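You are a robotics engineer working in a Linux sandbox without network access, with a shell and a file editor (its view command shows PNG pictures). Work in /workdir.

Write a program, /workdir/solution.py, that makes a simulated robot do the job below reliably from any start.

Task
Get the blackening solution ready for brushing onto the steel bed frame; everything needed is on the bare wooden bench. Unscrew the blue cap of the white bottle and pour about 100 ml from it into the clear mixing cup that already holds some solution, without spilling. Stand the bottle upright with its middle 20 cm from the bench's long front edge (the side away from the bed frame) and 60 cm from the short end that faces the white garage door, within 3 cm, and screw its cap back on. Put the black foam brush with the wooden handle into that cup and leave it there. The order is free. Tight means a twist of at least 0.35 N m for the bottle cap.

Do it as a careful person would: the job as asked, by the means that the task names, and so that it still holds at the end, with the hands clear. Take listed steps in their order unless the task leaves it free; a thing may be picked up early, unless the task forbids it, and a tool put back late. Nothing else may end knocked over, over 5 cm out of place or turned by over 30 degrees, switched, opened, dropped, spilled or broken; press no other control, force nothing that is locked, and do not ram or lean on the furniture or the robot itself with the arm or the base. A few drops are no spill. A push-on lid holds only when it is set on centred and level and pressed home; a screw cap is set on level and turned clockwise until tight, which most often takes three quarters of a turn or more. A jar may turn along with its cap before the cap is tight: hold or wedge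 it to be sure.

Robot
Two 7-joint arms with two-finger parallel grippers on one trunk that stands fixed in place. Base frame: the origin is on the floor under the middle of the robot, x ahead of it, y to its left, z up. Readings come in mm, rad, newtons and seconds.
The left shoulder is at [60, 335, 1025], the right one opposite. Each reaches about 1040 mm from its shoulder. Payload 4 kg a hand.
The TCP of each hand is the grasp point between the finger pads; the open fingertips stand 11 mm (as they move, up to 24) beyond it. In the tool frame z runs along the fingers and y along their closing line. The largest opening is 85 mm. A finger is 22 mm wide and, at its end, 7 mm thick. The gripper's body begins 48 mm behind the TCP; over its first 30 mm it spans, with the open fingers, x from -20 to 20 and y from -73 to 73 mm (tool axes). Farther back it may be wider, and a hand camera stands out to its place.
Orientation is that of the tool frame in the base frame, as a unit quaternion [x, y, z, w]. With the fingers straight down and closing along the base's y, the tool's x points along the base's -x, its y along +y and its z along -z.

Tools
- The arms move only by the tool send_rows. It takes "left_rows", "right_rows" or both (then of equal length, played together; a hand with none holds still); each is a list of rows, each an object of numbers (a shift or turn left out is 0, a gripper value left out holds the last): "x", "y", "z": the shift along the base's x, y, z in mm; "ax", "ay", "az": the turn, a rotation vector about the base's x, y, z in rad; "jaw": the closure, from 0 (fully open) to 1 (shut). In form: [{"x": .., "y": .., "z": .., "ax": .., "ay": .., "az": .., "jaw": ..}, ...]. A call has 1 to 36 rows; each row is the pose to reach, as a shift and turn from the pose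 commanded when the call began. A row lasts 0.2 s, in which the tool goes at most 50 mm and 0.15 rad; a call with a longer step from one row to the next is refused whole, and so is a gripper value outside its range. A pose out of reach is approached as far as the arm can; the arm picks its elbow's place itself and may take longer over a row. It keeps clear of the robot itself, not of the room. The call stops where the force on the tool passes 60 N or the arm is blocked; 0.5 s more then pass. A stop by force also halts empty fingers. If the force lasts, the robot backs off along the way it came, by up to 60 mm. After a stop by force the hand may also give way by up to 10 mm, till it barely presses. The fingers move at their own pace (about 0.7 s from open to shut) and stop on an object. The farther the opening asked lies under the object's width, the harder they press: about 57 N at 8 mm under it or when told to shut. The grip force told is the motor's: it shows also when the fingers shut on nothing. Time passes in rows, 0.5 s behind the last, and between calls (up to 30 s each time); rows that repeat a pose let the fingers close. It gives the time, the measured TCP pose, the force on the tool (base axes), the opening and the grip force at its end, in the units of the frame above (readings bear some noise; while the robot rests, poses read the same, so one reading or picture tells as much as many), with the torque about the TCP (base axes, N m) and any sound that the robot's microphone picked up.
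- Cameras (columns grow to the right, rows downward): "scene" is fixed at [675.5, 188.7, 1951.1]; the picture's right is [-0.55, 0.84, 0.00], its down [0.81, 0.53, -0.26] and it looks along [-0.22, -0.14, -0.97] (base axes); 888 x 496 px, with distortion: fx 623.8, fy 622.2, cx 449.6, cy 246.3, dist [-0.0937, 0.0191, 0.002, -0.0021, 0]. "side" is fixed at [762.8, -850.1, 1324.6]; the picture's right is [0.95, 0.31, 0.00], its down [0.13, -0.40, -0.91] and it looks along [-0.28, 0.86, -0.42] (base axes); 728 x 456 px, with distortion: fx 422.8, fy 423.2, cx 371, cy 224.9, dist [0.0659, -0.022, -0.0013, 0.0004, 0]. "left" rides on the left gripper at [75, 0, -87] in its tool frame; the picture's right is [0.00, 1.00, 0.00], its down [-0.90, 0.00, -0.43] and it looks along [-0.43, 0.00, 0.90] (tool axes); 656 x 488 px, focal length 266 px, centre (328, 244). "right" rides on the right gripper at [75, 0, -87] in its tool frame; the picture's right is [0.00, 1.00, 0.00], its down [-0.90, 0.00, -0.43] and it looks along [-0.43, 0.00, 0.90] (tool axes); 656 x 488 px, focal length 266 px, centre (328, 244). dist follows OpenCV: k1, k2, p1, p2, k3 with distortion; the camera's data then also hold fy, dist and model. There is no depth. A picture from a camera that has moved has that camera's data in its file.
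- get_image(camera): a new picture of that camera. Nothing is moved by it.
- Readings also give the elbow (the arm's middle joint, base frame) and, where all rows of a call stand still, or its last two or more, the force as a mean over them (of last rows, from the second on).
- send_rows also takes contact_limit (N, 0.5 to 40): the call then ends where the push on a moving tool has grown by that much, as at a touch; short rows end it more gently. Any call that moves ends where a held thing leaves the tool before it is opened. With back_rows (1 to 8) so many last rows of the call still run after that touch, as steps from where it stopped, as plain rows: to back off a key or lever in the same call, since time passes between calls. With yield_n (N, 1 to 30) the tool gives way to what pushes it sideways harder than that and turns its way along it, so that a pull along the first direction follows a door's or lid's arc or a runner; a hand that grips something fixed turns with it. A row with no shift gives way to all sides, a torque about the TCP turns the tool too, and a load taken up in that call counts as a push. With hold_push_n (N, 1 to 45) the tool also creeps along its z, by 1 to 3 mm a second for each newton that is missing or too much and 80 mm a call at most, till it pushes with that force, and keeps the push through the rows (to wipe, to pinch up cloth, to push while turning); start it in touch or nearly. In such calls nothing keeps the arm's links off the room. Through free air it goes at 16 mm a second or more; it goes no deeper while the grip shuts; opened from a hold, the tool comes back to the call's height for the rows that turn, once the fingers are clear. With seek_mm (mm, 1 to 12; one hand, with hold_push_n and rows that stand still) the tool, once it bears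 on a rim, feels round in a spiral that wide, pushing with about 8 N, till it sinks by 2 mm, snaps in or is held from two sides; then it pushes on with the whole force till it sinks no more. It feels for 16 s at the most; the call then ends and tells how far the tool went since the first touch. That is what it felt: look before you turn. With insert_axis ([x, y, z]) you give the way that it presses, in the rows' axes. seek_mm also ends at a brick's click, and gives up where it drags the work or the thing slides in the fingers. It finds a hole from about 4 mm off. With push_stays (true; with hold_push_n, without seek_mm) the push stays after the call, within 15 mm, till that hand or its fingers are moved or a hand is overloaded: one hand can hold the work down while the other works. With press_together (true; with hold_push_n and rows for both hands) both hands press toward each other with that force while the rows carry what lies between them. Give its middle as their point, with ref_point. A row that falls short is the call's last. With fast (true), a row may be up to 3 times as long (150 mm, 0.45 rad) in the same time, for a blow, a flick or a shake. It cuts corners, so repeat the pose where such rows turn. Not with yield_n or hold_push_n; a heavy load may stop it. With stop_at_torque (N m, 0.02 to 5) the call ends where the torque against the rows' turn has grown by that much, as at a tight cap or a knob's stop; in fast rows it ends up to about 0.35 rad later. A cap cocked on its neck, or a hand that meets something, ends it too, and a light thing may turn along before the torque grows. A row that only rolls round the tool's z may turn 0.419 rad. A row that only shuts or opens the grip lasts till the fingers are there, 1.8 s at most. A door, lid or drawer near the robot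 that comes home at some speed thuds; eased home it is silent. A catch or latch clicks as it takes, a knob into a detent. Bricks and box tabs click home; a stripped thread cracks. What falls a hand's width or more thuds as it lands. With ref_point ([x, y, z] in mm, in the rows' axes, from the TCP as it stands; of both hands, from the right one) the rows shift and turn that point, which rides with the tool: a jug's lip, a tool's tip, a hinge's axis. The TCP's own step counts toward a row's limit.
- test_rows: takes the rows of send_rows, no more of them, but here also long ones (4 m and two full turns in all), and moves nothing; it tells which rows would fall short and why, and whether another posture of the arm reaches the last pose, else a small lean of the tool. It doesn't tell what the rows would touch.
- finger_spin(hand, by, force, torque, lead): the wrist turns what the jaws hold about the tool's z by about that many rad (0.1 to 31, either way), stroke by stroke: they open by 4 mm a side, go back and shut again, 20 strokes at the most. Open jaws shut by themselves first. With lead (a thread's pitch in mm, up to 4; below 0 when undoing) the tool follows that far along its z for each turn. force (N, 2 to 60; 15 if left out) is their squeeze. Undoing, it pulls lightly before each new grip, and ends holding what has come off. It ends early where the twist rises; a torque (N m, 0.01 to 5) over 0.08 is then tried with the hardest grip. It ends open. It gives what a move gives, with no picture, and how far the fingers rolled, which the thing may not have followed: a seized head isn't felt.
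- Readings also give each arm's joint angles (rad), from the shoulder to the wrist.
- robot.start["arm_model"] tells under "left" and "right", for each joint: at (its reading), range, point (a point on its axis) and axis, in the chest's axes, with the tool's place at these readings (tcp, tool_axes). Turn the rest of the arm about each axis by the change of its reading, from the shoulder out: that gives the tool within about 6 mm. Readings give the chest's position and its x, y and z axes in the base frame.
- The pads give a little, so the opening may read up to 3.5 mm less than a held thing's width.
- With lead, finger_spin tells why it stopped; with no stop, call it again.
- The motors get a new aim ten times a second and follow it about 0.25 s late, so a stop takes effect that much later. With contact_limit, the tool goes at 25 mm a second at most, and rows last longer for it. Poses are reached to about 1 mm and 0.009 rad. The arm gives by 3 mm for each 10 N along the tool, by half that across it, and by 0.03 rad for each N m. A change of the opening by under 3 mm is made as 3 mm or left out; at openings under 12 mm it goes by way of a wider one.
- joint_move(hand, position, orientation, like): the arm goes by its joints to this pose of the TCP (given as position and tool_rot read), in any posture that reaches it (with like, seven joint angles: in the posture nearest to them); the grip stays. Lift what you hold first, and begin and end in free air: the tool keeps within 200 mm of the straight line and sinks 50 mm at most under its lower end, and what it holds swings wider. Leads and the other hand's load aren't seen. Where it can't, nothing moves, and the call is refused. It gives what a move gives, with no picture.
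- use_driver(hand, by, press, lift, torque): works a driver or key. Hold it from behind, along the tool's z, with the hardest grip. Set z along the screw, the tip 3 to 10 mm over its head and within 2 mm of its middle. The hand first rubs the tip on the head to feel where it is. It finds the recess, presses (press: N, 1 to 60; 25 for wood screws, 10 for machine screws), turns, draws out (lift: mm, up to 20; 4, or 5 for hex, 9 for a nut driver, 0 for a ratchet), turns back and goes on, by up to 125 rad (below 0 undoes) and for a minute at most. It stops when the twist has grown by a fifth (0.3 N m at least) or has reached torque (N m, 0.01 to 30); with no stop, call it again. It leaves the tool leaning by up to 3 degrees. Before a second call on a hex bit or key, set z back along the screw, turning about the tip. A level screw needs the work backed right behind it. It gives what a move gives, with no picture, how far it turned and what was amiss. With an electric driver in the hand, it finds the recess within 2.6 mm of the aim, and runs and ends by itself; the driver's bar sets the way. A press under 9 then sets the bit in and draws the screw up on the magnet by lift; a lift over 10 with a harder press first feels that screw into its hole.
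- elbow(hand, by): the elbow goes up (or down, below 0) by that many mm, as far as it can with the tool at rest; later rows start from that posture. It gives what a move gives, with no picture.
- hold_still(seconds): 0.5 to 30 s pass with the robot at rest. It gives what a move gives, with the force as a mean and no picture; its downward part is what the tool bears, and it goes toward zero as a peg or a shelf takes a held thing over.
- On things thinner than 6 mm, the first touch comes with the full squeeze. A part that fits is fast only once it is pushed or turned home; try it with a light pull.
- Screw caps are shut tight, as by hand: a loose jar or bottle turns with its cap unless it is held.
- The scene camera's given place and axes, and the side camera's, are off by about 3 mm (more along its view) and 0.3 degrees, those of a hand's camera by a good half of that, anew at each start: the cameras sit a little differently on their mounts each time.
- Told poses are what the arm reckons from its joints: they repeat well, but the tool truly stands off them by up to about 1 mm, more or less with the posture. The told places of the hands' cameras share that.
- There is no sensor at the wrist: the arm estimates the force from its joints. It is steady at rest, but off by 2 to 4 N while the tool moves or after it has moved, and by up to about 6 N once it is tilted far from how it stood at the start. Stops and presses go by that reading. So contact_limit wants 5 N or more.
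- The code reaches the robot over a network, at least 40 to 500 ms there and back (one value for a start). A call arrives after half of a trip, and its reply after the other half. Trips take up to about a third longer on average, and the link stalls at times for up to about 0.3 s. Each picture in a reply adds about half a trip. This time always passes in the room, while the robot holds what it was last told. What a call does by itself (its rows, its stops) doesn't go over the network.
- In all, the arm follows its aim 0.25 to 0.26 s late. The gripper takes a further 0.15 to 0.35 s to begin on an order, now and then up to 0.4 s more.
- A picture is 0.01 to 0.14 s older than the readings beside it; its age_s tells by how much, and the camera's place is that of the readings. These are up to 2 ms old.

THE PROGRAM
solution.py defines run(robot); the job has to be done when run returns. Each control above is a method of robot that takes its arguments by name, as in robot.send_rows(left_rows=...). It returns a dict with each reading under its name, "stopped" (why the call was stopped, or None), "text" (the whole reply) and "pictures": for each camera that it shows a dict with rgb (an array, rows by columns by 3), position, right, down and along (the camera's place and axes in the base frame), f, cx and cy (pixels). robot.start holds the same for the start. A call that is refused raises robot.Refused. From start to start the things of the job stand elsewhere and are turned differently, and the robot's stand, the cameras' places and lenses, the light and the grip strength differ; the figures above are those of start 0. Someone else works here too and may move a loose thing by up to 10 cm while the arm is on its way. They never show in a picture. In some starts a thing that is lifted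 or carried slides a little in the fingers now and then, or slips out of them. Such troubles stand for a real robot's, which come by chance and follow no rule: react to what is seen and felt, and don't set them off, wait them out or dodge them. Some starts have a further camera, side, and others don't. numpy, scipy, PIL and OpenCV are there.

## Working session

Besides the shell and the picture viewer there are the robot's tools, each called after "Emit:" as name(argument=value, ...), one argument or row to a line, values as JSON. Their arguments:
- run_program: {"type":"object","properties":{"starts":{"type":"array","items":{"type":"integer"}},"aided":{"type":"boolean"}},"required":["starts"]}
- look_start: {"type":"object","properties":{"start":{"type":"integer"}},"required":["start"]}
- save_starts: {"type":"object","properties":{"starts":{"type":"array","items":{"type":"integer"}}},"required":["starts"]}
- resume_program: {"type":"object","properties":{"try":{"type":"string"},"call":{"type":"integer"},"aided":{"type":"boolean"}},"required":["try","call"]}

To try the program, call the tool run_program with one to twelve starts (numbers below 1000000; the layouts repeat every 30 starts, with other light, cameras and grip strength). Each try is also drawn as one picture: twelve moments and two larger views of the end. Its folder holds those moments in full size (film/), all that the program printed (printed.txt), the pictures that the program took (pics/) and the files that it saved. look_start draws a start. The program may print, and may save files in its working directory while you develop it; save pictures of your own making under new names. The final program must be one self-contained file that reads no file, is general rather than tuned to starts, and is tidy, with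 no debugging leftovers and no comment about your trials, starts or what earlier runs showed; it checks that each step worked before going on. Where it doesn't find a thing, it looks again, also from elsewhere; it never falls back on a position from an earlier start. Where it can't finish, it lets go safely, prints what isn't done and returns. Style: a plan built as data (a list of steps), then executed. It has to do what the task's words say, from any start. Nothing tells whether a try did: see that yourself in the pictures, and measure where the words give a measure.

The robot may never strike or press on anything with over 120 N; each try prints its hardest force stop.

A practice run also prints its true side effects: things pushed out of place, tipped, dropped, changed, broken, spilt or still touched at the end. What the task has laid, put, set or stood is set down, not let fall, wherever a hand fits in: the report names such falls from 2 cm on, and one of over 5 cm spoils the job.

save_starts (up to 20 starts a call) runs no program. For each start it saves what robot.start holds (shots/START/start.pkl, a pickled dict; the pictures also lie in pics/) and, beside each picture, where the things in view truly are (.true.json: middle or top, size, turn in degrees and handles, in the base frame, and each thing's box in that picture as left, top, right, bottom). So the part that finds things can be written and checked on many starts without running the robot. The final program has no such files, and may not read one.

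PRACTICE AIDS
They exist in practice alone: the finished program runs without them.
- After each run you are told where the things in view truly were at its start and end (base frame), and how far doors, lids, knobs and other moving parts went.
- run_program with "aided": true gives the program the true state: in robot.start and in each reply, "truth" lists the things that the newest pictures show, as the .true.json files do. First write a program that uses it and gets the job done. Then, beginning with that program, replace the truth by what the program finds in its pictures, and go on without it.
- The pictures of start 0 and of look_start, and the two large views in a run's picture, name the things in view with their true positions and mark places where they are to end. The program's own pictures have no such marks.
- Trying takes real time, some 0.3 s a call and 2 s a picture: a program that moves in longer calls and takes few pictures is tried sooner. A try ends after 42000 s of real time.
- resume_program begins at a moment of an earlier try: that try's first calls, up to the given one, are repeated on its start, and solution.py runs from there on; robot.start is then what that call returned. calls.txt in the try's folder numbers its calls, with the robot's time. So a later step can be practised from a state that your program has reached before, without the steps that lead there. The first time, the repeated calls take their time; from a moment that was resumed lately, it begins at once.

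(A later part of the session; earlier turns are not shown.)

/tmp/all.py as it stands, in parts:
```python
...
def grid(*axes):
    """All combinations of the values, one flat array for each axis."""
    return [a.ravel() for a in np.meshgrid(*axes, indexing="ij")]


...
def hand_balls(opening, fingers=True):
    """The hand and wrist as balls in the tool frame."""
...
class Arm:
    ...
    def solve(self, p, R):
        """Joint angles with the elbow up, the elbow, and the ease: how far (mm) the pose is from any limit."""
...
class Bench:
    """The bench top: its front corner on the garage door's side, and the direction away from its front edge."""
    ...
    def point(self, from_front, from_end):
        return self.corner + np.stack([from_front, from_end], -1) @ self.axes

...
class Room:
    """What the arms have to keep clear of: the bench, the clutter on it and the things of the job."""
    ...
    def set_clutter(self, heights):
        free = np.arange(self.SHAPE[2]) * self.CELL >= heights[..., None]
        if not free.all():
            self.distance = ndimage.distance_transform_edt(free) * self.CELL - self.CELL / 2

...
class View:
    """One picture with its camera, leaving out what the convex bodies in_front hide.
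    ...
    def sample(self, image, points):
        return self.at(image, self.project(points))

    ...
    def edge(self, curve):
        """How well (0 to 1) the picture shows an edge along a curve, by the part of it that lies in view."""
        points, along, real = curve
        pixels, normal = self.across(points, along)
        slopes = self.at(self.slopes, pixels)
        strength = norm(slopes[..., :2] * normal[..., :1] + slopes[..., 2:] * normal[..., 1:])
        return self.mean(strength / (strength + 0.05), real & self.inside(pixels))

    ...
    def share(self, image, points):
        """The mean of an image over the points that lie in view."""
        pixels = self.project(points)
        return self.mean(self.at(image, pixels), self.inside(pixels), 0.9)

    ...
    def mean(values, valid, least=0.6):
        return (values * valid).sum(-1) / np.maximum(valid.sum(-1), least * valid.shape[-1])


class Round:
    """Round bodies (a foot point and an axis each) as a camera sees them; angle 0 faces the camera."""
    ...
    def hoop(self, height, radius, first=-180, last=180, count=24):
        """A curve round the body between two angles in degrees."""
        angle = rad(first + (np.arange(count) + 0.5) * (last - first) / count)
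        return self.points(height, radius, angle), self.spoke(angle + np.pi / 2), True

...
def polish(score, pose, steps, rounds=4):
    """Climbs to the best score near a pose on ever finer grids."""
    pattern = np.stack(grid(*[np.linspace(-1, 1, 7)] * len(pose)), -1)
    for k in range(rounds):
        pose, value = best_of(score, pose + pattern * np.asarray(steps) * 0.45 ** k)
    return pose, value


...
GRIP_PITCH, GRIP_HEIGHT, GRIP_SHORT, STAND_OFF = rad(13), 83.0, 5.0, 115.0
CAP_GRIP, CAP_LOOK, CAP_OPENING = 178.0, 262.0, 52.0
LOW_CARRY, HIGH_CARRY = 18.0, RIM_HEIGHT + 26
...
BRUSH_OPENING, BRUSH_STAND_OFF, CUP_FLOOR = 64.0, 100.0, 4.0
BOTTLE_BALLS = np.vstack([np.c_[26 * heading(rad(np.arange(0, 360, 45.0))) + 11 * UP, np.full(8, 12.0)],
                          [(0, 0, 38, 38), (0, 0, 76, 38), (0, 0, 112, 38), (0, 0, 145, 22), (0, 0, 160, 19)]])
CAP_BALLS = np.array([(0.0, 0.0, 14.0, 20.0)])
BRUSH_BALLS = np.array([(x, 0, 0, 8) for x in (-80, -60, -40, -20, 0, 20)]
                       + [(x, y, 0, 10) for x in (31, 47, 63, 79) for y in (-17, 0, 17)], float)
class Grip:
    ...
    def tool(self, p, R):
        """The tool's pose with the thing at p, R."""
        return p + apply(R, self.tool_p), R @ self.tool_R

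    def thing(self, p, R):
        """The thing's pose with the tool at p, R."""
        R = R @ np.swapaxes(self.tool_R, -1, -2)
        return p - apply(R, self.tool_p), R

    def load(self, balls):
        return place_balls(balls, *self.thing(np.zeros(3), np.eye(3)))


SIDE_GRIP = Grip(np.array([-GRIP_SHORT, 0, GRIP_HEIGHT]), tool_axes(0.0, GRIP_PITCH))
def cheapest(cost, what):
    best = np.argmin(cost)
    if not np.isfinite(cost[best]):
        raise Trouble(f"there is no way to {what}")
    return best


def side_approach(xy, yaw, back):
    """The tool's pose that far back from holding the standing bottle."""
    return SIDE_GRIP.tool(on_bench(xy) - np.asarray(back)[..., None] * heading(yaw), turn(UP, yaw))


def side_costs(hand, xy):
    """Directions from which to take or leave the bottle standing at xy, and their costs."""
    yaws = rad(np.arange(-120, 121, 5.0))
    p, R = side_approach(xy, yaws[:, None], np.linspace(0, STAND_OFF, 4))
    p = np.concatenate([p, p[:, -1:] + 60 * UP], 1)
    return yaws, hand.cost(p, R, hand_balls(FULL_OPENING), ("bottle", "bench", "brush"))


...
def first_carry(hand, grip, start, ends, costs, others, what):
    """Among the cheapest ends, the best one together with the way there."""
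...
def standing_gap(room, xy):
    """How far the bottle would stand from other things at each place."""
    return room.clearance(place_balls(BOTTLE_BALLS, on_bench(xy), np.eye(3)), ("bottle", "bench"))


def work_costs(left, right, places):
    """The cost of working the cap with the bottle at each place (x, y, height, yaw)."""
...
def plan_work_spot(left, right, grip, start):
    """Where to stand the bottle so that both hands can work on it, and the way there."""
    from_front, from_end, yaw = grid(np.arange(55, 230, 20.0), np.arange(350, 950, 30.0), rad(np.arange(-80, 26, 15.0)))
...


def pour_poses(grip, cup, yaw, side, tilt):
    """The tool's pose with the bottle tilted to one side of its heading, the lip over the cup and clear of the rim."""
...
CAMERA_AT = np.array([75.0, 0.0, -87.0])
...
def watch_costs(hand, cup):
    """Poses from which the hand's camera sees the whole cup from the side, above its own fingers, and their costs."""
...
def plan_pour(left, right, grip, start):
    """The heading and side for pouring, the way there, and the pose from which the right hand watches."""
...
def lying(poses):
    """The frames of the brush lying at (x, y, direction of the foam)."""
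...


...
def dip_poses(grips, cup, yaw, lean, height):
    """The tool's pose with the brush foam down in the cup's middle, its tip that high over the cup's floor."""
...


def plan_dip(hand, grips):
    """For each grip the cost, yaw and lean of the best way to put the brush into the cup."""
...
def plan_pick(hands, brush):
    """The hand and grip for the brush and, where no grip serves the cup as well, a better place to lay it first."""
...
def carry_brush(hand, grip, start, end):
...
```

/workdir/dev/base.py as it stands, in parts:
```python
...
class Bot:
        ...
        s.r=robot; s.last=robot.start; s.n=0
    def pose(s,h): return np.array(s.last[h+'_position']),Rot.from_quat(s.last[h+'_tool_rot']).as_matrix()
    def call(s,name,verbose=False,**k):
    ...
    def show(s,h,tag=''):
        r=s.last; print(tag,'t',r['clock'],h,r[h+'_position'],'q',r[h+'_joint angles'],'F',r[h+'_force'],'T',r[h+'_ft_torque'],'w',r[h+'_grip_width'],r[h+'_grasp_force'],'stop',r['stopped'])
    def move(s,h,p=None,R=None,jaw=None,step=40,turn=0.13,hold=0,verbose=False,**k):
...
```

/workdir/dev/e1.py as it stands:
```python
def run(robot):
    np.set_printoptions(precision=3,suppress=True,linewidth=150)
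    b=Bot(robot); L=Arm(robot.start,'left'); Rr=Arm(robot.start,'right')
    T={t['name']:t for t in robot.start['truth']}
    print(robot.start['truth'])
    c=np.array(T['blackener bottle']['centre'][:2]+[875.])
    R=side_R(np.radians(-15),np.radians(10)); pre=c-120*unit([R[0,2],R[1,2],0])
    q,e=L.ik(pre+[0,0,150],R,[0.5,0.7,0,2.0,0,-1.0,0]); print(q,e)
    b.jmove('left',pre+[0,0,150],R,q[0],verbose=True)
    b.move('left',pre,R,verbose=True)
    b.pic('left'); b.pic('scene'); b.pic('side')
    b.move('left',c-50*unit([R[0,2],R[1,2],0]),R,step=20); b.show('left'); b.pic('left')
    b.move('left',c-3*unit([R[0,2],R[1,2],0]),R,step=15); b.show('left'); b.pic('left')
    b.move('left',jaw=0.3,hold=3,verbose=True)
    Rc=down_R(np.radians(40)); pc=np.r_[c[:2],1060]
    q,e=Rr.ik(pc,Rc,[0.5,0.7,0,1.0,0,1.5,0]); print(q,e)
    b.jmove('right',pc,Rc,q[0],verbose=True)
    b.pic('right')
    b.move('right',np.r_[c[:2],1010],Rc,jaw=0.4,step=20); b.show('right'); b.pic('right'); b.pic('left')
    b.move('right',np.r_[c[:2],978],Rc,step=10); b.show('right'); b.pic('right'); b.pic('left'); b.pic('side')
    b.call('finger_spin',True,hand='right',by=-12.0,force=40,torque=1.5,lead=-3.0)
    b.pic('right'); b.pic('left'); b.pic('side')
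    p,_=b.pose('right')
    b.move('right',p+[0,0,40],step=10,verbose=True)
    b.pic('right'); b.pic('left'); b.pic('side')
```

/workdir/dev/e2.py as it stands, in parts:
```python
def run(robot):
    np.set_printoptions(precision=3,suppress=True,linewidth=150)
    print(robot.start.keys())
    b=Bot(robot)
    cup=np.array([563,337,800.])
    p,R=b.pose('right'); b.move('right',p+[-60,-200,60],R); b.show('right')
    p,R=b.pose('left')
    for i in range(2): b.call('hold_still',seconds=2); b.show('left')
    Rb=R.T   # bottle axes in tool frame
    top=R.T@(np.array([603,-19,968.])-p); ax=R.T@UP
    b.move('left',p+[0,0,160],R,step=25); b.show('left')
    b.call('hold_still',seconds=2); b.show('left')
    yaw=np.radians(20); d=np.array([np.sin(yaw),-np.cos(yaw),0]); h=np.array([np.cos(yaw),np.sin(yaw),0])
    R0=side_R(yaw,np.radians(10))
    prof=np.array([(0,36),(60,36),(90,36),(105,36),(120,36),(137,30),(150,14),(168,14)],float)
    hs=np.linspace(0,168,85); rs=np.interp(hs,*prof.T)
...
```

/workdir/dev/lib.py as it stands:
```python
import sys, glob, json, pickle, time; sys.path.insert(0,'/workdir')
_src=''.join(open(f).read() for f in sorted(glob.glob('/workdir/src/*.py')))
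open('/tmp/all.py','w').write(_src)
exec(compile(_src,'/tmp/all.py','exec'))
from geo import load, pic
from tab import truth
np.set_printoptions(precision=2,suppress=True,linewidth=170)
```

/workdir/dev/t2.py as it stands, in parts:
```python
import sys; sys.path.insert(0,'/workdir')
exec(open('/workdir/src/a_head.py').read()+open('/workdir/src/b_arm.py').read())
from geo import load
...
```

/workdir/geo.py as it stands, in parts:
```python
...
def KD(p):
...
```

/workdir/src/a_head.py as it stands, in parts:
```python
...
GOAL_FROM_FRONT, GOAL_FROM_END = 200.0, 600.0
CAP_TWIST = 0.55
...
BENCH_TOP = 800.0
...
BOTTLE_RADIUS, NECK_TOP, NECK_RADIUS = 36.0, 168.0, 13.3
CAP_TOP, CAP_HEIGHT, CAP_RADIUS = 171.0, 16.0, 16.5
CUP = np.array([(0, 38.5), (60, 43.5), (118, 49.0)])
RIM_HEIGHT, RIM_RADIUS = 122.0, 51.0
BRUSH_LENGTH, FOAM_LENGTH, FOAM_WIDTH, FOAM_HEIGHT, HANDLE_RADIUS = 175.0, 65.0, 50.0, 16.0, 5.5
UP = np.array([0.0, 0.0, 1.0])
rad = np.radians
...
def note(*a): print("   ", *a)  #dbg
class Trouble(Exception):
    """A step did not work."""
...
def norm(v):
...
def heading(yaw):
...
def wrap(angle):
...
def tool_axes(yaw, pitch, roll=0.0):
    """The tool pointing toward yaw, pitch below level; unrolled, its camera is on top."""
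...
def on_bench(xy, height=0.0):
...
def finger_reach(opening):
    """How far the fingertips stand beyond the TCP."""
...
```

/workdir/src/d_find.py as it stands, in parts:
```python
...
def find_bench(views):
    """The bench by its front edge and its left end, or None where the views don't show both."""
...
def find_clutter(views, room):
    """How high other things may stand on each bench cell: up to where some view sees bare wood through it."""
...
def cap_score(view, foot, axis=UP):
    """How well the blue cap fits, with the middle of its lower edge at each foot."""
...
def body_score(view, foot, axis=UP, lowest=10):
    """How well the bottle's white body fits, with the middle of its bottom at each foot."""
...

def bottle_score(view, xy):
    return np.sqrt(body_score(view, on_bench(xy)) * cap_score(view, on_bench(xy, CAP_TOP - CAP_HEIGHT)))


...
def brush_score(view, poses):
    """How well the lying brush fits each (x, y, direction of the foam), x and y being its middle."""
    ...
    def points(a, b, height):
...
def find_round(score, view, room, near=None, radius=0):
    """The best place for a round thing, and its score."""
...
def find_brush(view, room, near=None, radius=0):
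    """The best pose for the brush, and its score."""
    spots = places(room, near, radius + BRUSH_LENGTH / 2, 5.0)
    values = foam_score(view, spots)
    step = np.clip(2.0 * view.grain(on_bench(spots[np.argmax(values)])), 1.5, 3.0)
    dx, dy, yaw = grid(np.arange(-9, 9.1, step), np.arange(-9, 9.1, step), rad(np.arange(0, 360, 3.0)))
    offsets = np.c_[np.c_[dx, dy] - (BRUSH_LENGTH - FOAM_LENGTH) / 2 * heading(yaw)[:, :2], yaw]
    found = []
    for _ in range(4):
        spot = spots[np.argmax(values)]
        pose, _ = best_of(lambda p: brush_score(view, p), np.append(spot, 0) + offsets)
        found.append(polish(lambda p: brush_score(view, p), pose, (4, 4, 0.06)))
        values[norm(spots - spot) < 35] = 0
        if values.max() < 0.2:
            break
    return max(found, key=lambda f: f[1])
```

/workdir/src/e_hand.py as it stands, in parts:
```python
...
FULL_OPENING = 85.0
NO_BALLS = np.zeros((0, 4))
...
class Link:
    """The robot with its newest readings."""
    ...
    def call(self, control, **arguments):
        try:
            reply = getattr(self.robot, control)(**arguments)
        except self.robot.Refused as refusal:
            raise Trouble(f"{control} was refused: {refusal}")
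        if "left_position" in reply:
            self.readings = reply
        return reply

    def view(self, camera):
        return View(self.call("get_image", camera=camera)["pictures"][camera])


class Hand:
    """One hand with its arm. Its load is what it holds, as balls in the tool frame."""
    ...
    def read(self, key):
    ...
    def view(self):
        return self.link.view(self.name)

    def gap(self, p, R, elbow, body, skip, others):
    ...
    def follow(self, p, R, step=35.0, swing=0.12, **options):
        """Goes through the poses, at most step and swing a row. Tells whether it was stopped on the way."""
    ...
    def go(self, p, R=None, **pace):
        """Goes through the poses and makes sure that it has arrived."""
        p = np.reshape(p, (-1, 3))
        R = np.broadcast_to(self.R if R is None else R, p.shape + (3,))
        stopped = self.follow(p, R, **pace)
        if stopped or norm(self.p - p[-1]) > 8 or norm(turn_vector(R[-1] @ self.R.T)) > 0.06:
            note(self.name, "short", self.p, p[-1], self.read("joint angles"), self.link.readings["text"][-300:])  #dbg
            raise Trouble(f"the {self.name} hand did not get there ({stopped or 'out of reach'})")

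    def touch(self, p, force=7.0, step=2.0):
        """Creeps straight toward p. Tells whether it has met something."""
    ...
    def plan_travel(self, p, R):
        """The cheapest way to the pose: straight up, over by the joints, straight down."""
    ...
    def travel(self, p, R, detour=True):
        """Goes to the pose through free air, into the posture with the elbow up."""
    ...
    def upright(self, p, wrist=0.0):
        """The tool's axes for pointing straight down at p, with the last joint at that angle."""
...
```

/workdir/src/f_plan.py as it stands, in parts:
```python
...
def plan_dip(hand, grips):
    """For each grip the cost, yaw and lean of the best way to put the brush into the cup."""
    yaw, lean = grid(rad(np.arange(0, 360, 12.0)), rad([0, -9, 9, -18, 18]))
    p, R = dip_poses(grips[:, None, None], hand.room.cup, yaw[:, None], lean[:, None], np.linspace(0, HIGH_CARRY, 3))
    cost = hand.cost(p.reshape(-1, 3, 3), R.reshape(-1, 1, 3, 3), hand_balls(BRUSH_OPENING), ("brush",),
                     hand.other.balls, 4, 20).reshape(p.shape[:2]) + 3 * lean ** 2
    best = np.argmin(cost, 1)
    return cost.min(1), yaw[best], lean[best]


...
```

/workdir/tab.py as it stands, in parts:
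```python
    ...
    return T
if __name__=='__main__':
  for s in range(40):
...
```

View /workdir/pics/z.png

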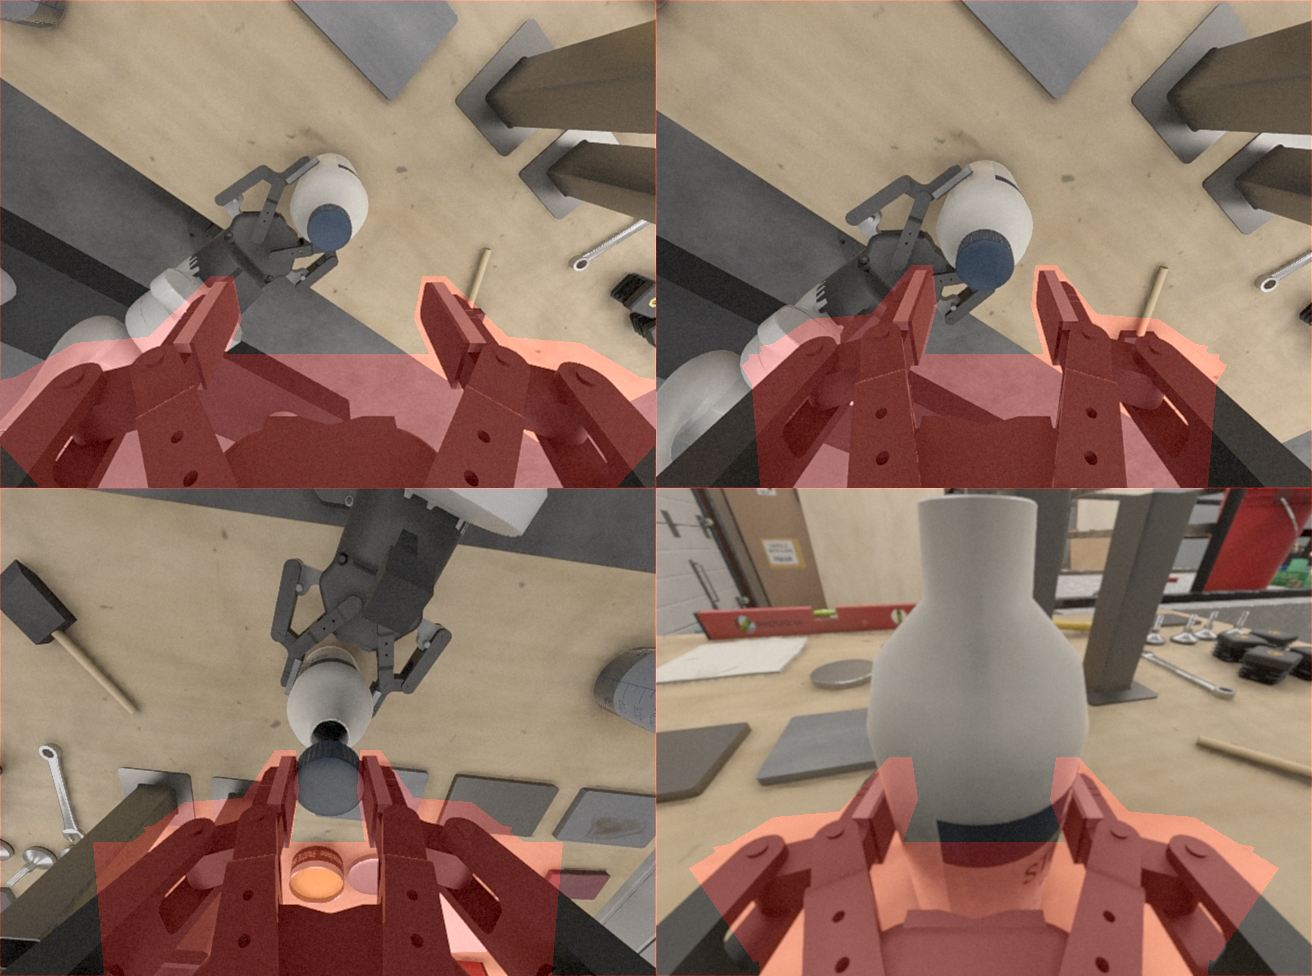

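```bash
cd /workdir; python3 - <<'E'
s=open('src/a_head.py').read()
s+='''

def hand_blocks(opening):
    """The parts of the hand that its own camera sees, as convex bodies in the tool frame."""
    half, tip = opening / 2, finger_reach(opening)
    blocks = [[(20, -45, -52), (20, 45, -52), (38, -45, -76), (38, 45, -76)]]
    for s in (-1, 1):
        blocks += [[(12, s * (half - 1), tip + 1), (12, s * (half + 8), tip + 1),
                    (12, s * (half - 1), tip - 38), (12, s * (half + 15), tip - 38)],
                   [(15, s * (half - 1), tip - 38), (15, s * (half + 30), tip - 44), (15, s * (half + 60), -76),
                    (20, s * (half - 2), tip - 50), (20, s * 8, -76)]]
    return [np.vstack([block, np.multiply(block, (-1, 1, 1))]) for block in blocks]
'''
open('src/a_head.py','w').write(s)

s=open('src/e_hand.py').read()
s=s.replace('''    def view(self, camera):
        return View(self.call("get_image", camera=camera)["pictures"][camera])
''','''    def picture(self, camera):
        return self.call("get_image", camera=camera)["pictures"][camera]
''')
s=s.replace('''        return self.link.view(self.name)
''','''        picture = self.link.picture(self.name)
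        return View(picture, [self.p + block @ self.R.T for block in hand_blocks(self.width)])
''')
open('src/e_hand.py','w').write(s)

s=open('src/d_find.py').read()
s=s.replace('''def bottle_score(view, xy):
    return np.sqrt(body_score(view, on_bench(xy)) * cap_score(view, on_bench(xy, CAP_TOP - CAP_HEIGHT)))
''','''def mouth_score(view, xy):
    """How well the standing bottle's open mouth fits each place, seen from above."""
    neck = Round(view, on_bench(xy))
    dark = view.share(view.dark, neck.points(NECK_TOP, 0.6 * NECK_RADIUS, rad(np.arange(0, 360, 30.0))))
    return (0.25 + 0.75 * dark) * view.edge(neck.hoop(NECK_TOP, NECK_RADIUS - 1.2))


def top_score(view, xy):
    """How well the cap on the standing bottle fits each place."""
    return cap_score(view, on_bench(xy, CAP_TOP - CAP_HEIGHT))


def bottle_score(view, xy):
    return np.sqrt(body_score(view, on_bench(xy)) * top_score(view, xy))


def open_bottle_score(view, xy):
    from_above = view.origin[2] > BENCH_TOP + NECK_TOP + 80
    body = body_score(view, on_bench(xy))
    return np.sqrt(body * mouth_score(view, xy)) if from_above else body
''')
s=s.replace('''    found = []
    for _ in range(4):''','''    found = [] if near is None else [polish(lambda p: brush_score(view, p), near, (14, 14, 0.15), 5)]
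    for _ in range(4):''')
s+='''

def find_level(view, cup):
    """The height of the liquid's edge on the cup's near wall, and how clear the step from dark to light is."""
    heights, angles = np.arange(4, 100, 0.25), rad(np.linspace(-45, 45, 25))
    radii = np.interp(heights, *CUP.T)[:, None] - 1
    tone = view.sample(view.tone, Round(view, on_bench(cup)).points(heights[:, None], radii, angles))
    fine, broad = (np.median(ndimage.gaussian_filter1d(tone, s, axis=0, order=1, mode="nearest"), 1) * s * 2.5
                   for s in (3.0, 8.0))
    k = np.argmax(fine + broad)
    near = slice(max(k - 6, 0), k + 7)
    weights = np.maximum(fine[near] - fine[k] / 2, 1e-9)
    return np.sum(heights[near] * weights) / weights.sum(), broad[k]


def cup_volume(level):
    """The millilitres in the cup at that level."""
    heights = np.linspace(0, level, 50)
    return np.pi * np.mean((np.interp(heights, *CUP.T) - 1) ** 2) * level / 1000
'''
open('src/d_find.py','w').write(s)
E
cat > src/g_job.py <<'E'


# ---------------------------------------------------------------- the job

BOTTLE_SQUEEZE = 2 * BOTTLE_RADIUS - 12.5
SCORES = {"bottle": (0.52, 0.36), "cup": (0.42, 0.42), "brush": (0.66, 0.66)}


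class Job:
    """The state of the work, and its steps. A step that has failed can be begun again."""

    def __init__(self, robot):
        self.link = Link(robot)
        self.left, self.right = self.hands = Hand(self.link, "left"), Hand(self.link, "right")
        self.left.other, self.right.other = self.right, self.left
        self.room = None
        self.grip = None
        self.capped = True
        self.scene_error = np.zeros(2)
        self.first_volume, self.poured = None, 0.0

    # ------------------------------------------------------------ looking

    def overview(self, camera="scene"):
        picture = self.link.picture(camera)
        circle = heading(rad(np.arange(0, 360, 45.0))) @ np.array([picture["right"], picture["down"], picture["along"]])
        return View(picture, [ball[:3] + 0.85 * ball[3] * circle for hand in self.hands for ball in hand.balls])

    def spot(self, name, view, near=None, radius=0):
        """Where the view shows the thing, or None."""
        if name == "brush":
            pose, value = find_brush(view, self.room, near, radius)
        else:
            score = cup_score if name == "cup" else self.bottle_score
            pose, value = find_round(score, view, self.room, near, radius)
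        close = norm(view.origin - on_bench(pose)) < 600
        note("t %.0f" % self.link.readings["clock"], name, "close" if close else "far", pose, "%.2f" % value)  #dbg
        return pose if value >= SCORES[name][int(close)] else None

    def bottle_score(self, view, xy):
        score = (bottle_score if self.capped else open_bottle_score)(view, xy)
        return score if self.room.cup is None else score * (norm(xy - self.room.cup) > RIM_RADIUS)

    def views(self):
        """Ever more looks at the bench: from the fixed cameras, then from the free hands."""
        yield self.overview()
        free = [hand for hand in self.hands if not len(hand.load)]
        for hand in free:
            hand.park()
        yield self.overview()
        if "side" in self.link.robot.start["pictures"]:
            yield self.overview("side")
        for hand in free:
            for y in (1.0, 0.1):
                p = hand.arm.shoulder * (1, y, 1) + (440, 0, 110)
                hand.travel(p, tool_axes(0.0, rad(80)))
                yield hand.view()
            hand.park()

    def search(self, name):
        for view in self.views():
            pose = self.spot(name, view)
            if pose is not None:
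                setattr(self.room, name, pose)
                return pose
        raise Trouble(f"the {name} is nowhere to be seen")

    def update(self, *names):
        """Notes where these things are now, if the scene camera shows that they have been moved."""
        view = self.overview()
        for name in names:
            known = getattr(self.room, name)
            pose = None if known is None else self.spot(name, view, known, 125)
            if pose is not None and norm(pose[:2] - known[:2]) > 18:
                setattr(self.room, name, pose)

    def survey(self):
        views = [self.overview(), self.left.view(), self.right.view()]
        bench = find_bench(views)
        if bench is None:
            self.set_room(Room(Bench((400.0, 700.0), 0.0)))
            views = list(self.views())[1:]
            bench = find_bench(views)
            if bench is None:
                raise Trouble("the bench's edges are not to be seen")
        note("bench", bench.corner, bench.yaw)  #dbg
        self.set_room(Room(bench))
        for name in ("cup", "bottle", "brush"):
            setattr(self.room, name, self.spot(name, views[0]))
        self.room.set_clutter(find_clutter(views, self.room))
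        missing = [name for name in ("cup", "bottle", "brush") if getattr(self.room, name) is None]
        for name in missing:
            self.search(name)
        if missing:
            self.room.set_clutter(find_clutter(views, self.room))

    def set_room(self, room):
        self.room = self.left.room = self.right.room = room

    # ------------------------------------------------------------ the bottle

    def take_bottle(self):
        """Takes the bottle from the side, looking again all the way in."""
        if self.grip is not None:
            return self.check_bottle()
        left, room = self.left, self.room
        if room.bottle is None:
            self.search("bottle")
        if left.width < FULL_OPENING - 3:
            left.grip(FULL_OPENING)
        for _ in range(4):
            yaws, costs = side_costs(left, room.bottle)
            yaw = yaws[cheapest(costs + np.abs(yaws - rad(-35)) / 8, "take the bottle")]
            left.travel(*side_approach(room.bottle, yaw, STAND_OFF))
            self.update("cup")
            if self.close_in(yaw):
                left.grip(BOTTLE_SQUEEZE)
                self.set_grip(SIDE_GRIP)
                return self.check_bottle()
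        raise Trouble("the bottle was never where the hand went")

    def close_in(self, yaw):
        left, room = self.left, self.room
        for back, leeway in ((60.0, 25.0), (0.0, 12.0)):
            view = left.view()
            xy = self.spot("bottle", view, room.bottle, 20)
            if xy is None or norm(xy - room.bottle) > leeway:
                if not back:
                    left.go(*side_approach(room.bottle, yaw, STAND_OFF))
                self.search("bottle")
                return False
            room.bottle = xy
            yaws, costs = side_costs(left, xy)
            if np.isinf(costs[np.argmin(np.abs(yaws - yaw))]):
                return False
            left.go(*side_approach(xy, yaw, back), step=16)
        return True

    def set_grip(self, grip):
        self.grip = grip
        self.left.load = NO_BALLS if grip is None else grip.load(BOTTLE_BALLS)
        self.room.bottle = None

    def bottle_place(self):
        """The held bottle's x, y, height over the bench and heading."""
        foot, axes = self.grip.thing(self.left.p, self.left.R)
        return np.r_[foot - BENCH_TOP * UP, np.arctan2(axes[1, 0], axes[0, 0])]

    def check_bottle(self):
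        if abs(self.left.width - 2 * BOTTLE_RADIUS) > 8 or self.left.read("grasp_force") < 15:
            self.set_grip(None)
            self.left.grip(FULL_OPENING)
            self.back_off(self.left)
            raise Trouble("the bottle is not in the hand")

    def back_off(self, hand):
        hand.follow([hand.p - 90 * hand.R[:, 2] * (1, 1, 0.3)], hand.R, step=20)

    def carry(self, p, R):
        """Lifts the bottle and takes it along the way; the last pose is left to the caller."""
        self.left.go(p[0], R[0], step=15)
        self.check_bottle()
        self.left.go(p[1:-1], R[1:-1], step=22, swing=0.08)
        self.check_bottle()

    def set_down(self, p, R):
        """Lowers the bottle till it stands, and lets it settle between the open fingers."""
        self.left.go(p + 12 * UP, R, step=15)
        self.left.touch(p - 0.5 * UP, force=9)
        place = self.bottle_place()
        self.left.grip(FULL_OPENING)
        self.set_grip(None)
        self.room.bottle = place[:2]
        return place

    def stand_for_work(self):
        """Has the bottle stand, held, where the right hand reaches its top."""
        self.take_bottle()
        place = self.bottle_place()
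        cost = work_costs(self.left, self.right, place[None])[0]
        note("work cost here %.2f" % cost, place)  #dbg
        if place[2] < 3 and cost < 0.9:
            return
        self.update("cup", "brush")
        place, p, R = plan_work_spot(self.left, self.right, self.grip, place)
        note("work spot", place)  #dbg
        self.carry(p, R)
        place = self.set_down(p[-1], R[-1])
        self.left.go(*side_approach(place[:2], place[3], 0.0))
        self.left.grip(BOTTLE_SQUEEZE)
        self.set_grip(SIDE_GRIP)
        self.check_bottle()

    def place_bottle(self):
        goal = self.room.bench.point(GOAL_FROM_FRONT, GOAL_FROM_END)
        self.take_bottle()
        self.update("cup", "brush")
        if standing_gap(self.room, goal) < 3:
            raise Trouble("the bottle's place is not free")
        yaws, costs = side_costs(self.left, goal)
        ends = np.c_[np.tile(goal, (len(yaws), 1)), 0 * yaws, yaws]
        start = self.bottle_place()
        _, p, R = first_carry(self.left, self.grip, start, ends, costs + np.abs(yaws - start[3]) / 8, self.right.balls,
                              "bring the bottle to its place")
        self.carry(p, R)
        place = self.set_down(p[-1], R[-1])
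        self.left.go(*side_approach(place[:2], place[3], STAND_OFF), step=20)
        xy = self.spot("bottle", self.left.view(), goal, 30)
        self.room.bottle = xy
        if xy is None or norm(xy - goal) > 12:
            raise Trouble("the bottle does not stand in its place")
        self.left.park()

    # ------------------------------------------------------------ the cap

    def centre_over(self, score, wrist):
        """The place of the bottle's top from two opposite sides, which cancels the camera's own error.

        Ends over that place, pointing down, with the last joint at wrist.
        """
        right, xy = self.right, self.bottle_place()[:2]
        over = on_bench(xy, CAP_LOOK)
        half_turn = np.sign(wrist) * np.pi
        right.travel(over, right.upright(over, wrist - half_turn))
        found = []
        for roll in (half_turn * right.arm.sense[6], 0):
            view = right.view()
            spot, value = find_round(score, view, self.room, xy, 14)
            note("top", spot, "%.2f" % value, xy)  #dbg
            if value < 0.35:
                raise Trouble("the bottle's top is not to be seen")
            found.append(spot)
            if roll:
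                right.roll(roll)
        if norm(found[0] - found[1]) > 10:
            raise Trouble("the two looks at the bottle's top disagree")
        return np.mean(found, 0), tool_axes(np.arctan2(right.R[1, 0], right.R[0, 0]), np.pi / 2)

    def holds_cap(self):
        return abs(self.right.width - 2 * CAP_RADIUS) < 4 and self.right.read("grasp_force") > 5

    def spin(self, **how):
        reply = self.link.call("finger_spin", hand="right", force=40, **how)
        note("spin", how, self.right.p, self.right.width, self.right.read("joint angles"), reply["text"][reply["text"].find("fingers rolled"):])  #dbg
        self.check_bottle()
        return reply

    def withdraw(self):
        """Takes the right hand up from the bottle and out of the way."""
        self.right.go(on_bench(self.right.p, CAP_LOOK), step=15)
        self.right.park()

    def uncap(self):
        self.stand_for_work()
        right = self.right
        right.grip(CAP_OPENING)
        xy, R = self.centre_over(top_score, -2.6)
        right.go(on_bench(xy, CAP_GRIP + 24), R, step=15)
        if right.touch(on_bench(xy, CAP_GRIP), force=10, step=4):
            right.go(on_bench(xy, CAP_LOOK), R, step=15)
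            raise Trouble("the fingers met something on their way round the cap")
        for _ in range(3):
            self.spin(by=-12.0, torque=1.5, lead=-3.0)
            if self.holds_cap():
                break
        else:
            right.grip(CAP_OPENING)
            self.withdraw()
            raise Trouble("the cap has not come off")
        self.capped, right.load = False, CAP_BALLS
        right.go(on_bench(right.p, CAP_LOOK), step=8)
        if find_round(mouth_score, right.view(), self.room, xy, 6)[1] < 0.35:
            raise Trouble("the bottle is not open")
        right.park()

    def recap(self):
        right = self.right
        right.park()
        self.stand_for_work()
        xy, R = self.centre_over(mouth_score, 2.6)
        right.go(on_bench(xy, CAP_GRIP + 22), R, step=15)
        right.view(); self.left.view()  #dbg
        met = right.touch(on_bench(xy, CAP_GRIP - 2), force=7, step=1.2)
        note("cap set", met, right.p, right.read("force"))  #dbg
        right.view(); self.left.view()  #dbg
        self.spin(by=14.0, torque=CAP_TWIST, lead=3.0)
        right.view(); self.left.view()  #dbg
        self.capped, right.load = True, NO_BALLS
        right.grip(CAP_OPENING)
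        self.withdraw()

    # ------------------------------------------------------------ pouring

    def pour(self):
        left, right, room = self.left, self.right, self.room
        self.update("cup")
        yaw, side, way, watch = plan_pour(left, right, self.grip, self.bottle_place())
        self.carry(*way)
        left.go(way[0][-1], way[1][-1], step=15)
        right.travel(*watch)
        cup = self.spot("cup", right.view(), room.cup, 25)
        room.cup = cup
        level, clear = find_level(right.view(), cup)
        first = cup_volume(level)
        note("level", level, clear, first)
        tilt = 0.0
        for goal in rad([30, 45, 50, 55, 60, 64, 68, 72, 76, 80, 83, 86, 89, 92, 95]):
            left.go(*pour_poses(self.grip, cup, yaw, side, np.linspace(tilt, goal, 8)), step=15, swing=0.06)
            tilt = goal
            for k in range(3):
                level, clear = find_level(right.view(), cup)
                note("t %.1f tilt %.0f level %.2f clear %.2f ml %.1f" % (self.link.readings["clock"], np.degrees(tilt), level, clear, cup_volume(level) - first), left.read("force"))
                if cup_volume(level) - first < 2: break
                if k == 0: left.view(); self.link.picture("side")
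                self.link.call("hold_still", seconds=1.5)
            if cup_volume(level) - first > 85:
                break
        left.go(*pour_poses(self.grip, cup, yaw, side, np.linspace(tilt, 0, 20)), step=20, swing=0.09)
        note(find_level(right.view(), cup))

    # ------------------------------------------------------------ the brush

    def holds_brush(self, hand):
        return abs(hand.width - 2 * HANDLE_RADIUS) < 4

    def take_brush(self):
        """Picks the brush up by its handle. Gives the hand, the grip and, if it has to be laid down first, where."""
        room = self.room
        for _ in range(4):
            hand, grip, stopover = plan_pick(self.hands, room.brush)
            p, R = grip.tool(*lying(room.brush))
            hand.grip(BRUSH_OPENING)
            hand.travel(p - BRUSH_STAND_OFF * R[:, 2], R)
            for back, leeway in ((45.0, 20.0), (0.0, 8.0)):
                pose = self.spot("brush", hand.view(), room.brush, 20)
                if pose is None or norm(pose[:2] - room.brush[:2]) > leeway or abs(wrap(pose[2] - room.brush[2])) > 0.2:
                    hand.park()
                    self.search("brush")
                    break
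                room.brush = pose
                p, R = grip.tool(*lying(pose))
                hand.go(p - max(back, 15) * R[:, 2], R, step=15)
            else:
                if hand.touch(p, force=8, step=2.5):
                    hand.go(hand.p + 2 * UP)
                hand.grip(0)
                note("brush width", hand.width, hand.p)  #dbg
                hand.go(hand.p + 35 * UP, step=10)
                if self.holds_brush(hand):
                    hand.load = grip.load(BRUSH_BALLS)
                    return hand, grip, stopover
                hand.grip(BRUSH_OPENING)
                hand.park()
                self.search("brush")
        raise Trouble("the brush could not be picked up")

    def dip_brush(self):
        room = self.room
        self.search("brush")
        self.update("cup")
        hand, grip, stopover = self.take_brush()
        if stopover is not None:
            _, p, R = carry_brush(hand, grip, room.brush, stopover)
            hand.go(p[:-1], R[:-1])
            hand.go(p[-1] + 10 * UP, R[-1], step=15)
            hand.touch(p[-1], force=8)
            hand.grip(BRUSH_OPENING)
            hand.load, room.brush = NO_BALLS, stopover
            hand.go(hand.p - BRUSH_STAND_OFF * hand.R[:, 2], step=20)
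            hand.park()
            hand, grip, stopover = self.take_brush()
        room.brush = None
        hand.view()  #dbg
        cost, yaw, lean = (v[0] for v in plan_dip(hand, grip[None]))
        note("dip", cost, yaw, lean)  #dbg
        hand.travel(*dip_poses(grip, room.cup, yaw, lean, HIGH_CARRY))
        hand.view()  #dbg
        self.update("cup")
        hand.go(*dip_poses(grip, room.cup, yaw, lean, 20), step=12)
        met = hand.touch(dip_poses(grip, room.cup, yaw, lean, 0)[0], force=7)
        note("dipped", met, hand.p, hand.width)  #dbg
        hand.grip(BRUSH_OPENING)
        hand.load = NO_BALLS
        hand.go(hand.p + 70 * UP, step=15)
        hand.park()
        self.overview()  #dbg


Step = namedtuple("Step", "what do")
PLAN = [
    Step("find the bench and the things on it", Job.survey),
    Step("take hold of the bottle", Job.take_bottle),
    Step("unscrew the cap", Job.uncap),
    Step("pour 100 ml into the cup", Job.pour),
    Step("screw the cap back on", Job.recap),
    Step("stand the bottle in its place", Job.place_bottle),
    Step("put the brush into the cup", Job.dip_brush),
]


def run(robot):
    job = Job(robot)
    for step in PLAN:
        print("%.0f" % job.link.readings["clock"], step.what)
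        step.do(job)
E
cat > dev/p1.py <<'E'
# offline planner test on saved starts
from lib import *
class Fake:
    class Refused(Exception): pass
    def __init__(s,d): s.start=d
    def get_image(s,camera): return {'pictures':s.start['pictures']}
def put(hand,p,R,width=None):
    q,e,_=hand.arm.solve(p,R); r=hand.link.readings
    r[hand.name+'_position']=p; r[hand.name+'_tool_rot']=Rotation.from_matrix(R).as_quat(); r[hand.name+'_joint angles']=q; r[hand.name+'_elbow']=e
    if width is not None: r[hand.name+'_grip_width']=width
def trav(hand,p,R):
    c=hand.plan_travel(p,R); dq=np.abs(c[3]-hand.read('joint angles')).max(); put(hand,p,R); return '%.1f(%d,%d,%.1f)'%(*c[:3],dq)
def park(h): return trav(h,h.rest,h.upright(h.rest,np.clip(h.read('joint angles')[6],-2.4,2.4)))
import lib; lib.note=lambda *a:None
def setup(s):
    d=load(s); job=Job(Fake(d)); job.link.readings=dict(d); job.survey(); return job
if __name__=='__main__':
  for s in map(int,sys.argv[1:]):
    t=time.time(); job=setup(s); L,Rr=job.hands; room=job.room; out=['%2d'%s]
    try:
        yaws,costs=side_costs(L,room.bottle); k=cheapest(costs+np.abs(yaws-rad(-35))/8,'take'); yaw=yaws[k]
        out+=['take %.0f %.1f'%(np.degrees(yaw),costs[k]),trav(L,*side_approach(room.bottle,yaw,STAND_OFF))]
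        put(L,*side_approach(room.bottle,yaw,0.),68.5); job.set_grip(SIDE_GRIP); place=job.bottle_place()
        c=work_costs(L,Rr,place[None])[0]; out+=['here %.1f'%c]
        if c>=0.9:
            place,p,R=plan_work_spot(L,Rr,job.grip,place); put(L,p[-1],R[-1]); out+=['->%d,%d,%d %.1f lift %d'%(*place[:2],np.degrees(place[3]),work_costs(L,Rr,place[None])[0],p[0,2]-883)]
        over=on_bench(place,CAP_LOOK); out+=[trav(Rr,over,Rr.upright(over,0.54))]; Rr.load=CAP_BALLS; put(Rr,over,Rr.upright(over,0),33); out+=[park(Rr)]
        lib.note=lambda *a:out.append(' '.join(map(str,a)))
        yaw,side,way,watch=plan_pour(L,Rr,job.grip,job.bottle_place()); lib.note=lambda *a:None
        put(L,way[0][-1],way[1][-1]); eye=watch[0]+watch[1]@CAMERA_AT
        out+=['eye %d %d'%(norm(eye[:2]-room.cup),eye[2]-800),trav(Rr,*watch),park(Rr)]
        place,p,R=plan_work_spot(L,Rr,job.grip,job.bottle_place()); put(L,p[-1],R[-1]); out+=['->%d,%d,%d %.1f'%(*place[:2],np.degrees(place[3]),work_costs(L,Rr,place[None])[0])]
        Rr.load=NO_BALLS
        goal=room.bench.point(200.,600.); yaws,costs=side_costs(L,goal); ends=np.c_[np.tile(goal,(len(yaws),1)),0*yaws,yaws]
        e,p,R=first_carry(L,job.grip,place,ends,costs+np.abs(yaws-place[3])/8,Rr.balls,'goal'); out+=['\n      goal gap %d yaw %d lift %d'%(standing_gap(room,goal),np.degrees(e[3]),p[0,2]-883)]
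        job.set_grip(None); room.bottle=goal; put(L,*side_approach(goal,e[3],STAND_OFF),85); out+=[park(L)]
        lib.note=lambda *a:out.append(' '.join(map(str,a)))
        for _ in range(2):
            hand,grip,stop=plan_pick(job.hands,room.brush)
            if stop is None: break
            room.brush=stop
        lib.note=lambda *a:None
        p,R=grip.tool(*lying(room.brush)); out+=[trav(hand,p-100*R[:,2],R)]; put(hand,p+35*UP,R,11); hand.load=grip.load(BRUSH_BALLS); room.brush=None
        c,yaw,lean=(v[0] for v in plan_dip(hand,grip[None])); out+=['dip %.1f %d %d'%(c,np.degrees(yaw),np.degrees(lean)),trav(hand,*dip_poses(grip,room.cup,yaw,lean,HIGH_CARRY))]
        hand.load=NO_BALLS; put(hand,*dip_poses(grip,room.cup,yaw,lean,70),64); out+=[park(hand)]
    except Trouble as e: out+=['TROUBLE',str(e)]
    print(*out,'t%.0f'%(time.time()-t),flush=True)
E
python3 dev/p1.py 0 1 2
```

```text
 0 take 0 0.0 1.3(0,0,3.0) here 0.8 0.2(0,0,2.0) 0.3(0,0,1.0) TROUBLE there is no way to pour into the cup and watch it t3
 1 take -25 0.0 1.8(0,0,3.1) here inf ->589,-138,-20 0.0 lift 18 0.1(0,50,2.0) 0.1(50,0,0.8) TROUBLE there is no way to pour into the cup and watch it t3
 2 take -30 0.0 0.9(0,0,2.8) here inf ->601,-193,-35 0.0 lift 18 0.1(0,50,2.1) 0.1(50,0,0.7) TROUBLE there is no way to pour into the cup and watch it t3
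```

```bash
cd /workdir; cat > dev/p2.py <<'E'
from p1 import *
s=int(sys.argv[1]); job=setup(s); L,Rr=job.hands; room=job.room; cup=room.cup
put(L,*side_approach(room.bottle,0.,0.),68.5); job.set_grip(SIDE_GRIP); grip=job.grip; Rr.load=CAP_BALLS; park(Rr); put(Rr,Rr.p,Rr.R,33)
yaws, sides = grid(rad(np.arange(-100, 101, 10.0)), (-1, 1)); tilts = np.linspace(0, MOST_TILT, 7)
p, R = pour_poses(grip, cup, yaws[:, None], sides[:, None], tilts)
q,e,ease=L.arm.solve(p,R); gap=L.gap(p,R,e,hand_balls(68),('bottle',),NO_BALLS)
for k in range(len(yaws)): print(int(np.degrees(yaws[k])),sides[k],ease[k].round(),gap[k].round(),q[k,3])
wp,wR,eye,wc=watch_costs(Rr,cup); print(len(wc),wc[:10])
E
python3 dev/p2.py 0
```

```text
-100 -1 [  6.  -3.  -1.  -8. -17. -26. -33.] [52. 67.  2.  4. 22. 28. 14.] [-0.55  1.12  0.    1.2  -0.77  2.09  1.56]
-100 1 [ 0.  8. 20.  2. 21. 15.  6.] [ -4. -10. -39. -45. -46. -42. -33.] [-0.47  1.25  0.    0.86 -1.22  1.89 -3.04]
-90 -1 [ 29.  20.  22.  16.   6.  -3. -10.] [74. 73.  2.  4. 22. 28. 14.] [-0.59  1.04  0.    1.41 -0.85  1.94  1.6 ]
-90 1 [24. 31. 10. 18. 41. 34. 24.] [ 24.  13.  -6. -14. -15. -12.  -3.] [-0.53  1.16  0.    1.1  -1.27  1.75 -2.93]
-80 -1 [51. 42. 44. 37. 28. 18. 10.] [74. 73.  2.  4. 22. 28. 14.] [-0.63  0.97  0.    1.61 -0.94  1.79  1.66]
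-80 1 [46. 53. -4. 34. 58. 50. 39.] [48. 34.  2. -1. -4. -3.  4.] [-0.58  1.07  0.    1.32 -1.34  1.62 -2.83]
-70 -1 [71. 63. 63. 57. 47. 37. 29.] [74. 73.  2.  4. 22. 28. 14.] [-0.66  0.92  0.    1.81 -1.06  1.66  1.74]
-70 1 [67. 51. -7. 52. 72. 63. 51.] [48. 39.  2.  3. -6. -2. 13.] [-0.62  1.    0.    1.53 -1.44  1.52 -2.71]
-59 -1 [67. 81. 80. 73. 63. 53. 43.] [74. 73.  2.  4. 22. 28. 14.] [-0.68  0.87  0.    1.99 -1.2   1.55  1.84]
-59 1 [86. 37. 10. 91. 83. 72. 60.] [57. 44.  2.  4. 19. 22. 14.] [-0.65  0.94  0.    1.73  1.57 -1.44  0.56]
-50 -1 [52. 58. 53. 54. 56. 59. 53.] [74. 73.  2.  4. 22. 28. 14.] [-0.67  0.84  0.    2.17 -1.39  1.48  1.97]
-50 1 [72. 22. 92. 92. 88. 76. 63.] [72. 55.  2.  4. 22. 28. 14.] [-0.67  0.89  0.    1.92  1.4  -1.39  0.71]
-40 -1 [35. 33. 28. 29. 31. 34. 38.] [74. 73.  2.  4. 22. 28. 14.] [-0.63  0.83  0.    2.34  1.52 -1.46 -1.01]
-40 1 [64. 66. 64. 65. 65. 63. 59.] [74. 62.  2.  4. 22. 28. 14.] [-0.67  0.85  0.    2.1   1.21 -1.38  0.86]
-29 -1 [12. 11.  6.  7.  9. 12. 15.] [74. 73.  2.  4. 22. 28. 14.] [-0.53  0.85  0.    2.49  1.24 -1.52 -0.86]
-29 1 [38. 41. 38. 39. 39. 38. 37.] [74. 73.  2.  4. 22. 28. 14.] [-0.65  0.83  0.    2.27  0.98 -1.43  1.01]
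-20 -1 [ -6.  -7. -12. -11.  -9.  -6.  -3.] [74. 73.  2.  4. 22. 28. 14.] [-0.37  0.89  0.    2.61  0.91 -1.68 -0.76]
-20 1 [16. 18. 15. 15. 16. 15. 14.] [74. 73.  2.  4. 22. 28. 14.] [-0.58  0.84  0.    2.43  0.73 -1.55  1.12]
-10 -1 [-16. -17. -22. -21. -19. -17. -16.] [74. 73.  2.  4. 22. 28. 14.] [-0.13  0.93  0.    2.67  0.52 -1.86 -0.82]
-10 1 [-3. -2. -6. -5. -4. -4. -8.] [74. 73.  2.  4. 22. 28. 14.] [-0.45  0.87  0.    2.56  0.43 -1.72  1.16]
0 -1 [-17. -16. -21. -20. -19. -17. -34.] [74. 73.  2.  4. 22. 28. 14.] [ 0.15  0.93  0.    2.66  0.05 -1.9  -1.02]
0 1 [-15. -14. -19. -18. -17. -16. -33.] [74. 73.  2.  4. 22. 28. 14.] [-0.23  0.92  0.    2.65  0.04 -1.89  1.06]
10 -1 [ -6.  -5.  -9.  -8.  -7.  -7. -15.] [74. 73.  2.  4. 22. 28. 14.] [ 0.37  0.88  0.    2.58 -0.36 -1.76 -1.15]
10 1 [-17. -17. -23. -22. -20. -18. -23.] [74. 73.  2.  4. 22. 28. 14.] [ 0.03  0.94  0.    2.68 -0.42 -1.89  0.85]
20 -1 [11. 13. 10. 11. 11. 11. 10.] [74. 73.  2.  4. 22. 28. 14.] [ 0.52  0.84  0.    2.46 -0.67 -1.58 -1.14]
20 1 [ -9.  -9. -15. -14. -12.  -9.  -6.] [74. 73.  2.  4. 22. 28. 14.] [ 0.29  0.9   0.    2.62 -0.84 -1.72  0.76]
29 -1 [34. 36. 33. 34. 34. 33. 32.] [74. 73.  2.  4. 22. 28. 14.] [ 0.6   0.83  0.    2.3  -0.93 -1.45 -1.04]
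29 1 [ 8.  7.  2.  2.  5.  7. 11.] [74. 73.  2.  4. 22. 28. 14.] [ 0.47  0.86  0.    2.51 -1.17 -1.54  0.83]
40 -1 [58. 61. 59. 59. 59. 58. 56.] [74. 73.  2.  4. 22. 28. 14.] [ 0.64  0.84  0.    2.13 -1.16 -1.39 -0.89]
40 1 [30. 28. 23. 24. 26. 29. 33.] [74. 73.  2.  4. 22. 28. 14.] [ 0.58  0.83  0.    2.37 -1.46 -1.46  0.98]
50 -1 [68. 87. 86. 86. 86. 76. 63.] [74. 73.  2.  4. 22. 28. 14.] [ 0.64  0.88  0.    1.95 -1.36 -1.38 -0.74]
50 1 [48. 52. 48. 49. 51. 54. 54.] [74. 73.  2.  4. 22. 28. 14.] [ 0.63  0.84  0.    2.21  1.44  1.47 -2.  ]
59 -1 [83. 34. 14. 93. 84. 73. 61.] [74. 73.  2.  4. 22. 28. 14.] [ 0.62  0.93  0.    1.77 -1.53 -1.42 -0.59]
59 1 [64. 78. 74. 75. 66. 56. 46.] [74. 73.  2.  4. 22. 28. 14.] [ 0.64  0.86  0.    2.03  1.24  1.53 -1.86]
70 -1 [71. 48. -4. 56. 75. 65. 53.] [74. 73.  2.  4. 22. 28. 14.] [0.59 0.99 0.   1.57 1.47 1.5  2.68]
70 1 [75. 67. 67. 61. 51. 41. 32.] [74. 73.  2.  4. 22. 28. 14.] [ 0.63  0.9   0.    1.85  1.08  1.64 -1.75]
80 -1 [51. 57. -7. 38. 61. 53. 42.] [74. 73.  2.  4. 22. 28. 14.] [0.55 1.06 0.   1.37 1.36 1.6  2.8 ]
80 1 [55. 47. 48. 42. 32. 22. 14.] [74. 73.  2.  4. 22. 28. 14.] [ 0.61  0.96  0.    1.65  0.96  1.76 -1.67]
90 -1 [29. 36.  8. 21. 45. 37. 27.] [74. 73.  2.  4. 22. 28. 14.] [0.5  1.14 0.   1.15 1.28 1.72 2.91]
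90 1 [34. 25. 27. 20. 11.  2. -6.] [74. 73.  2.  4. 22. 28. 14.] [ 0.57  1.03  0.    1.45  0.86  1.91 -1.61]
100 -1 [ 5. 13. 22.  5. 25. 19. 10.] [74. 73.  2.  4. 22. 28. 14.] [0.45 1.23 0.   0.92 1.23 1.86 3.02]
100 1 [ 11.   2.   4.  -3. -12. -21. -28.] [74. 73.  2.  4. 22. 28. 14.] [ 0.52  1.1   0.    1.24  0.78  2.06 -1.57]
400 [0.02 0.02 0.07 0.07 0.1  0.1  0.1  0.1  0.1  0.1 ]
```

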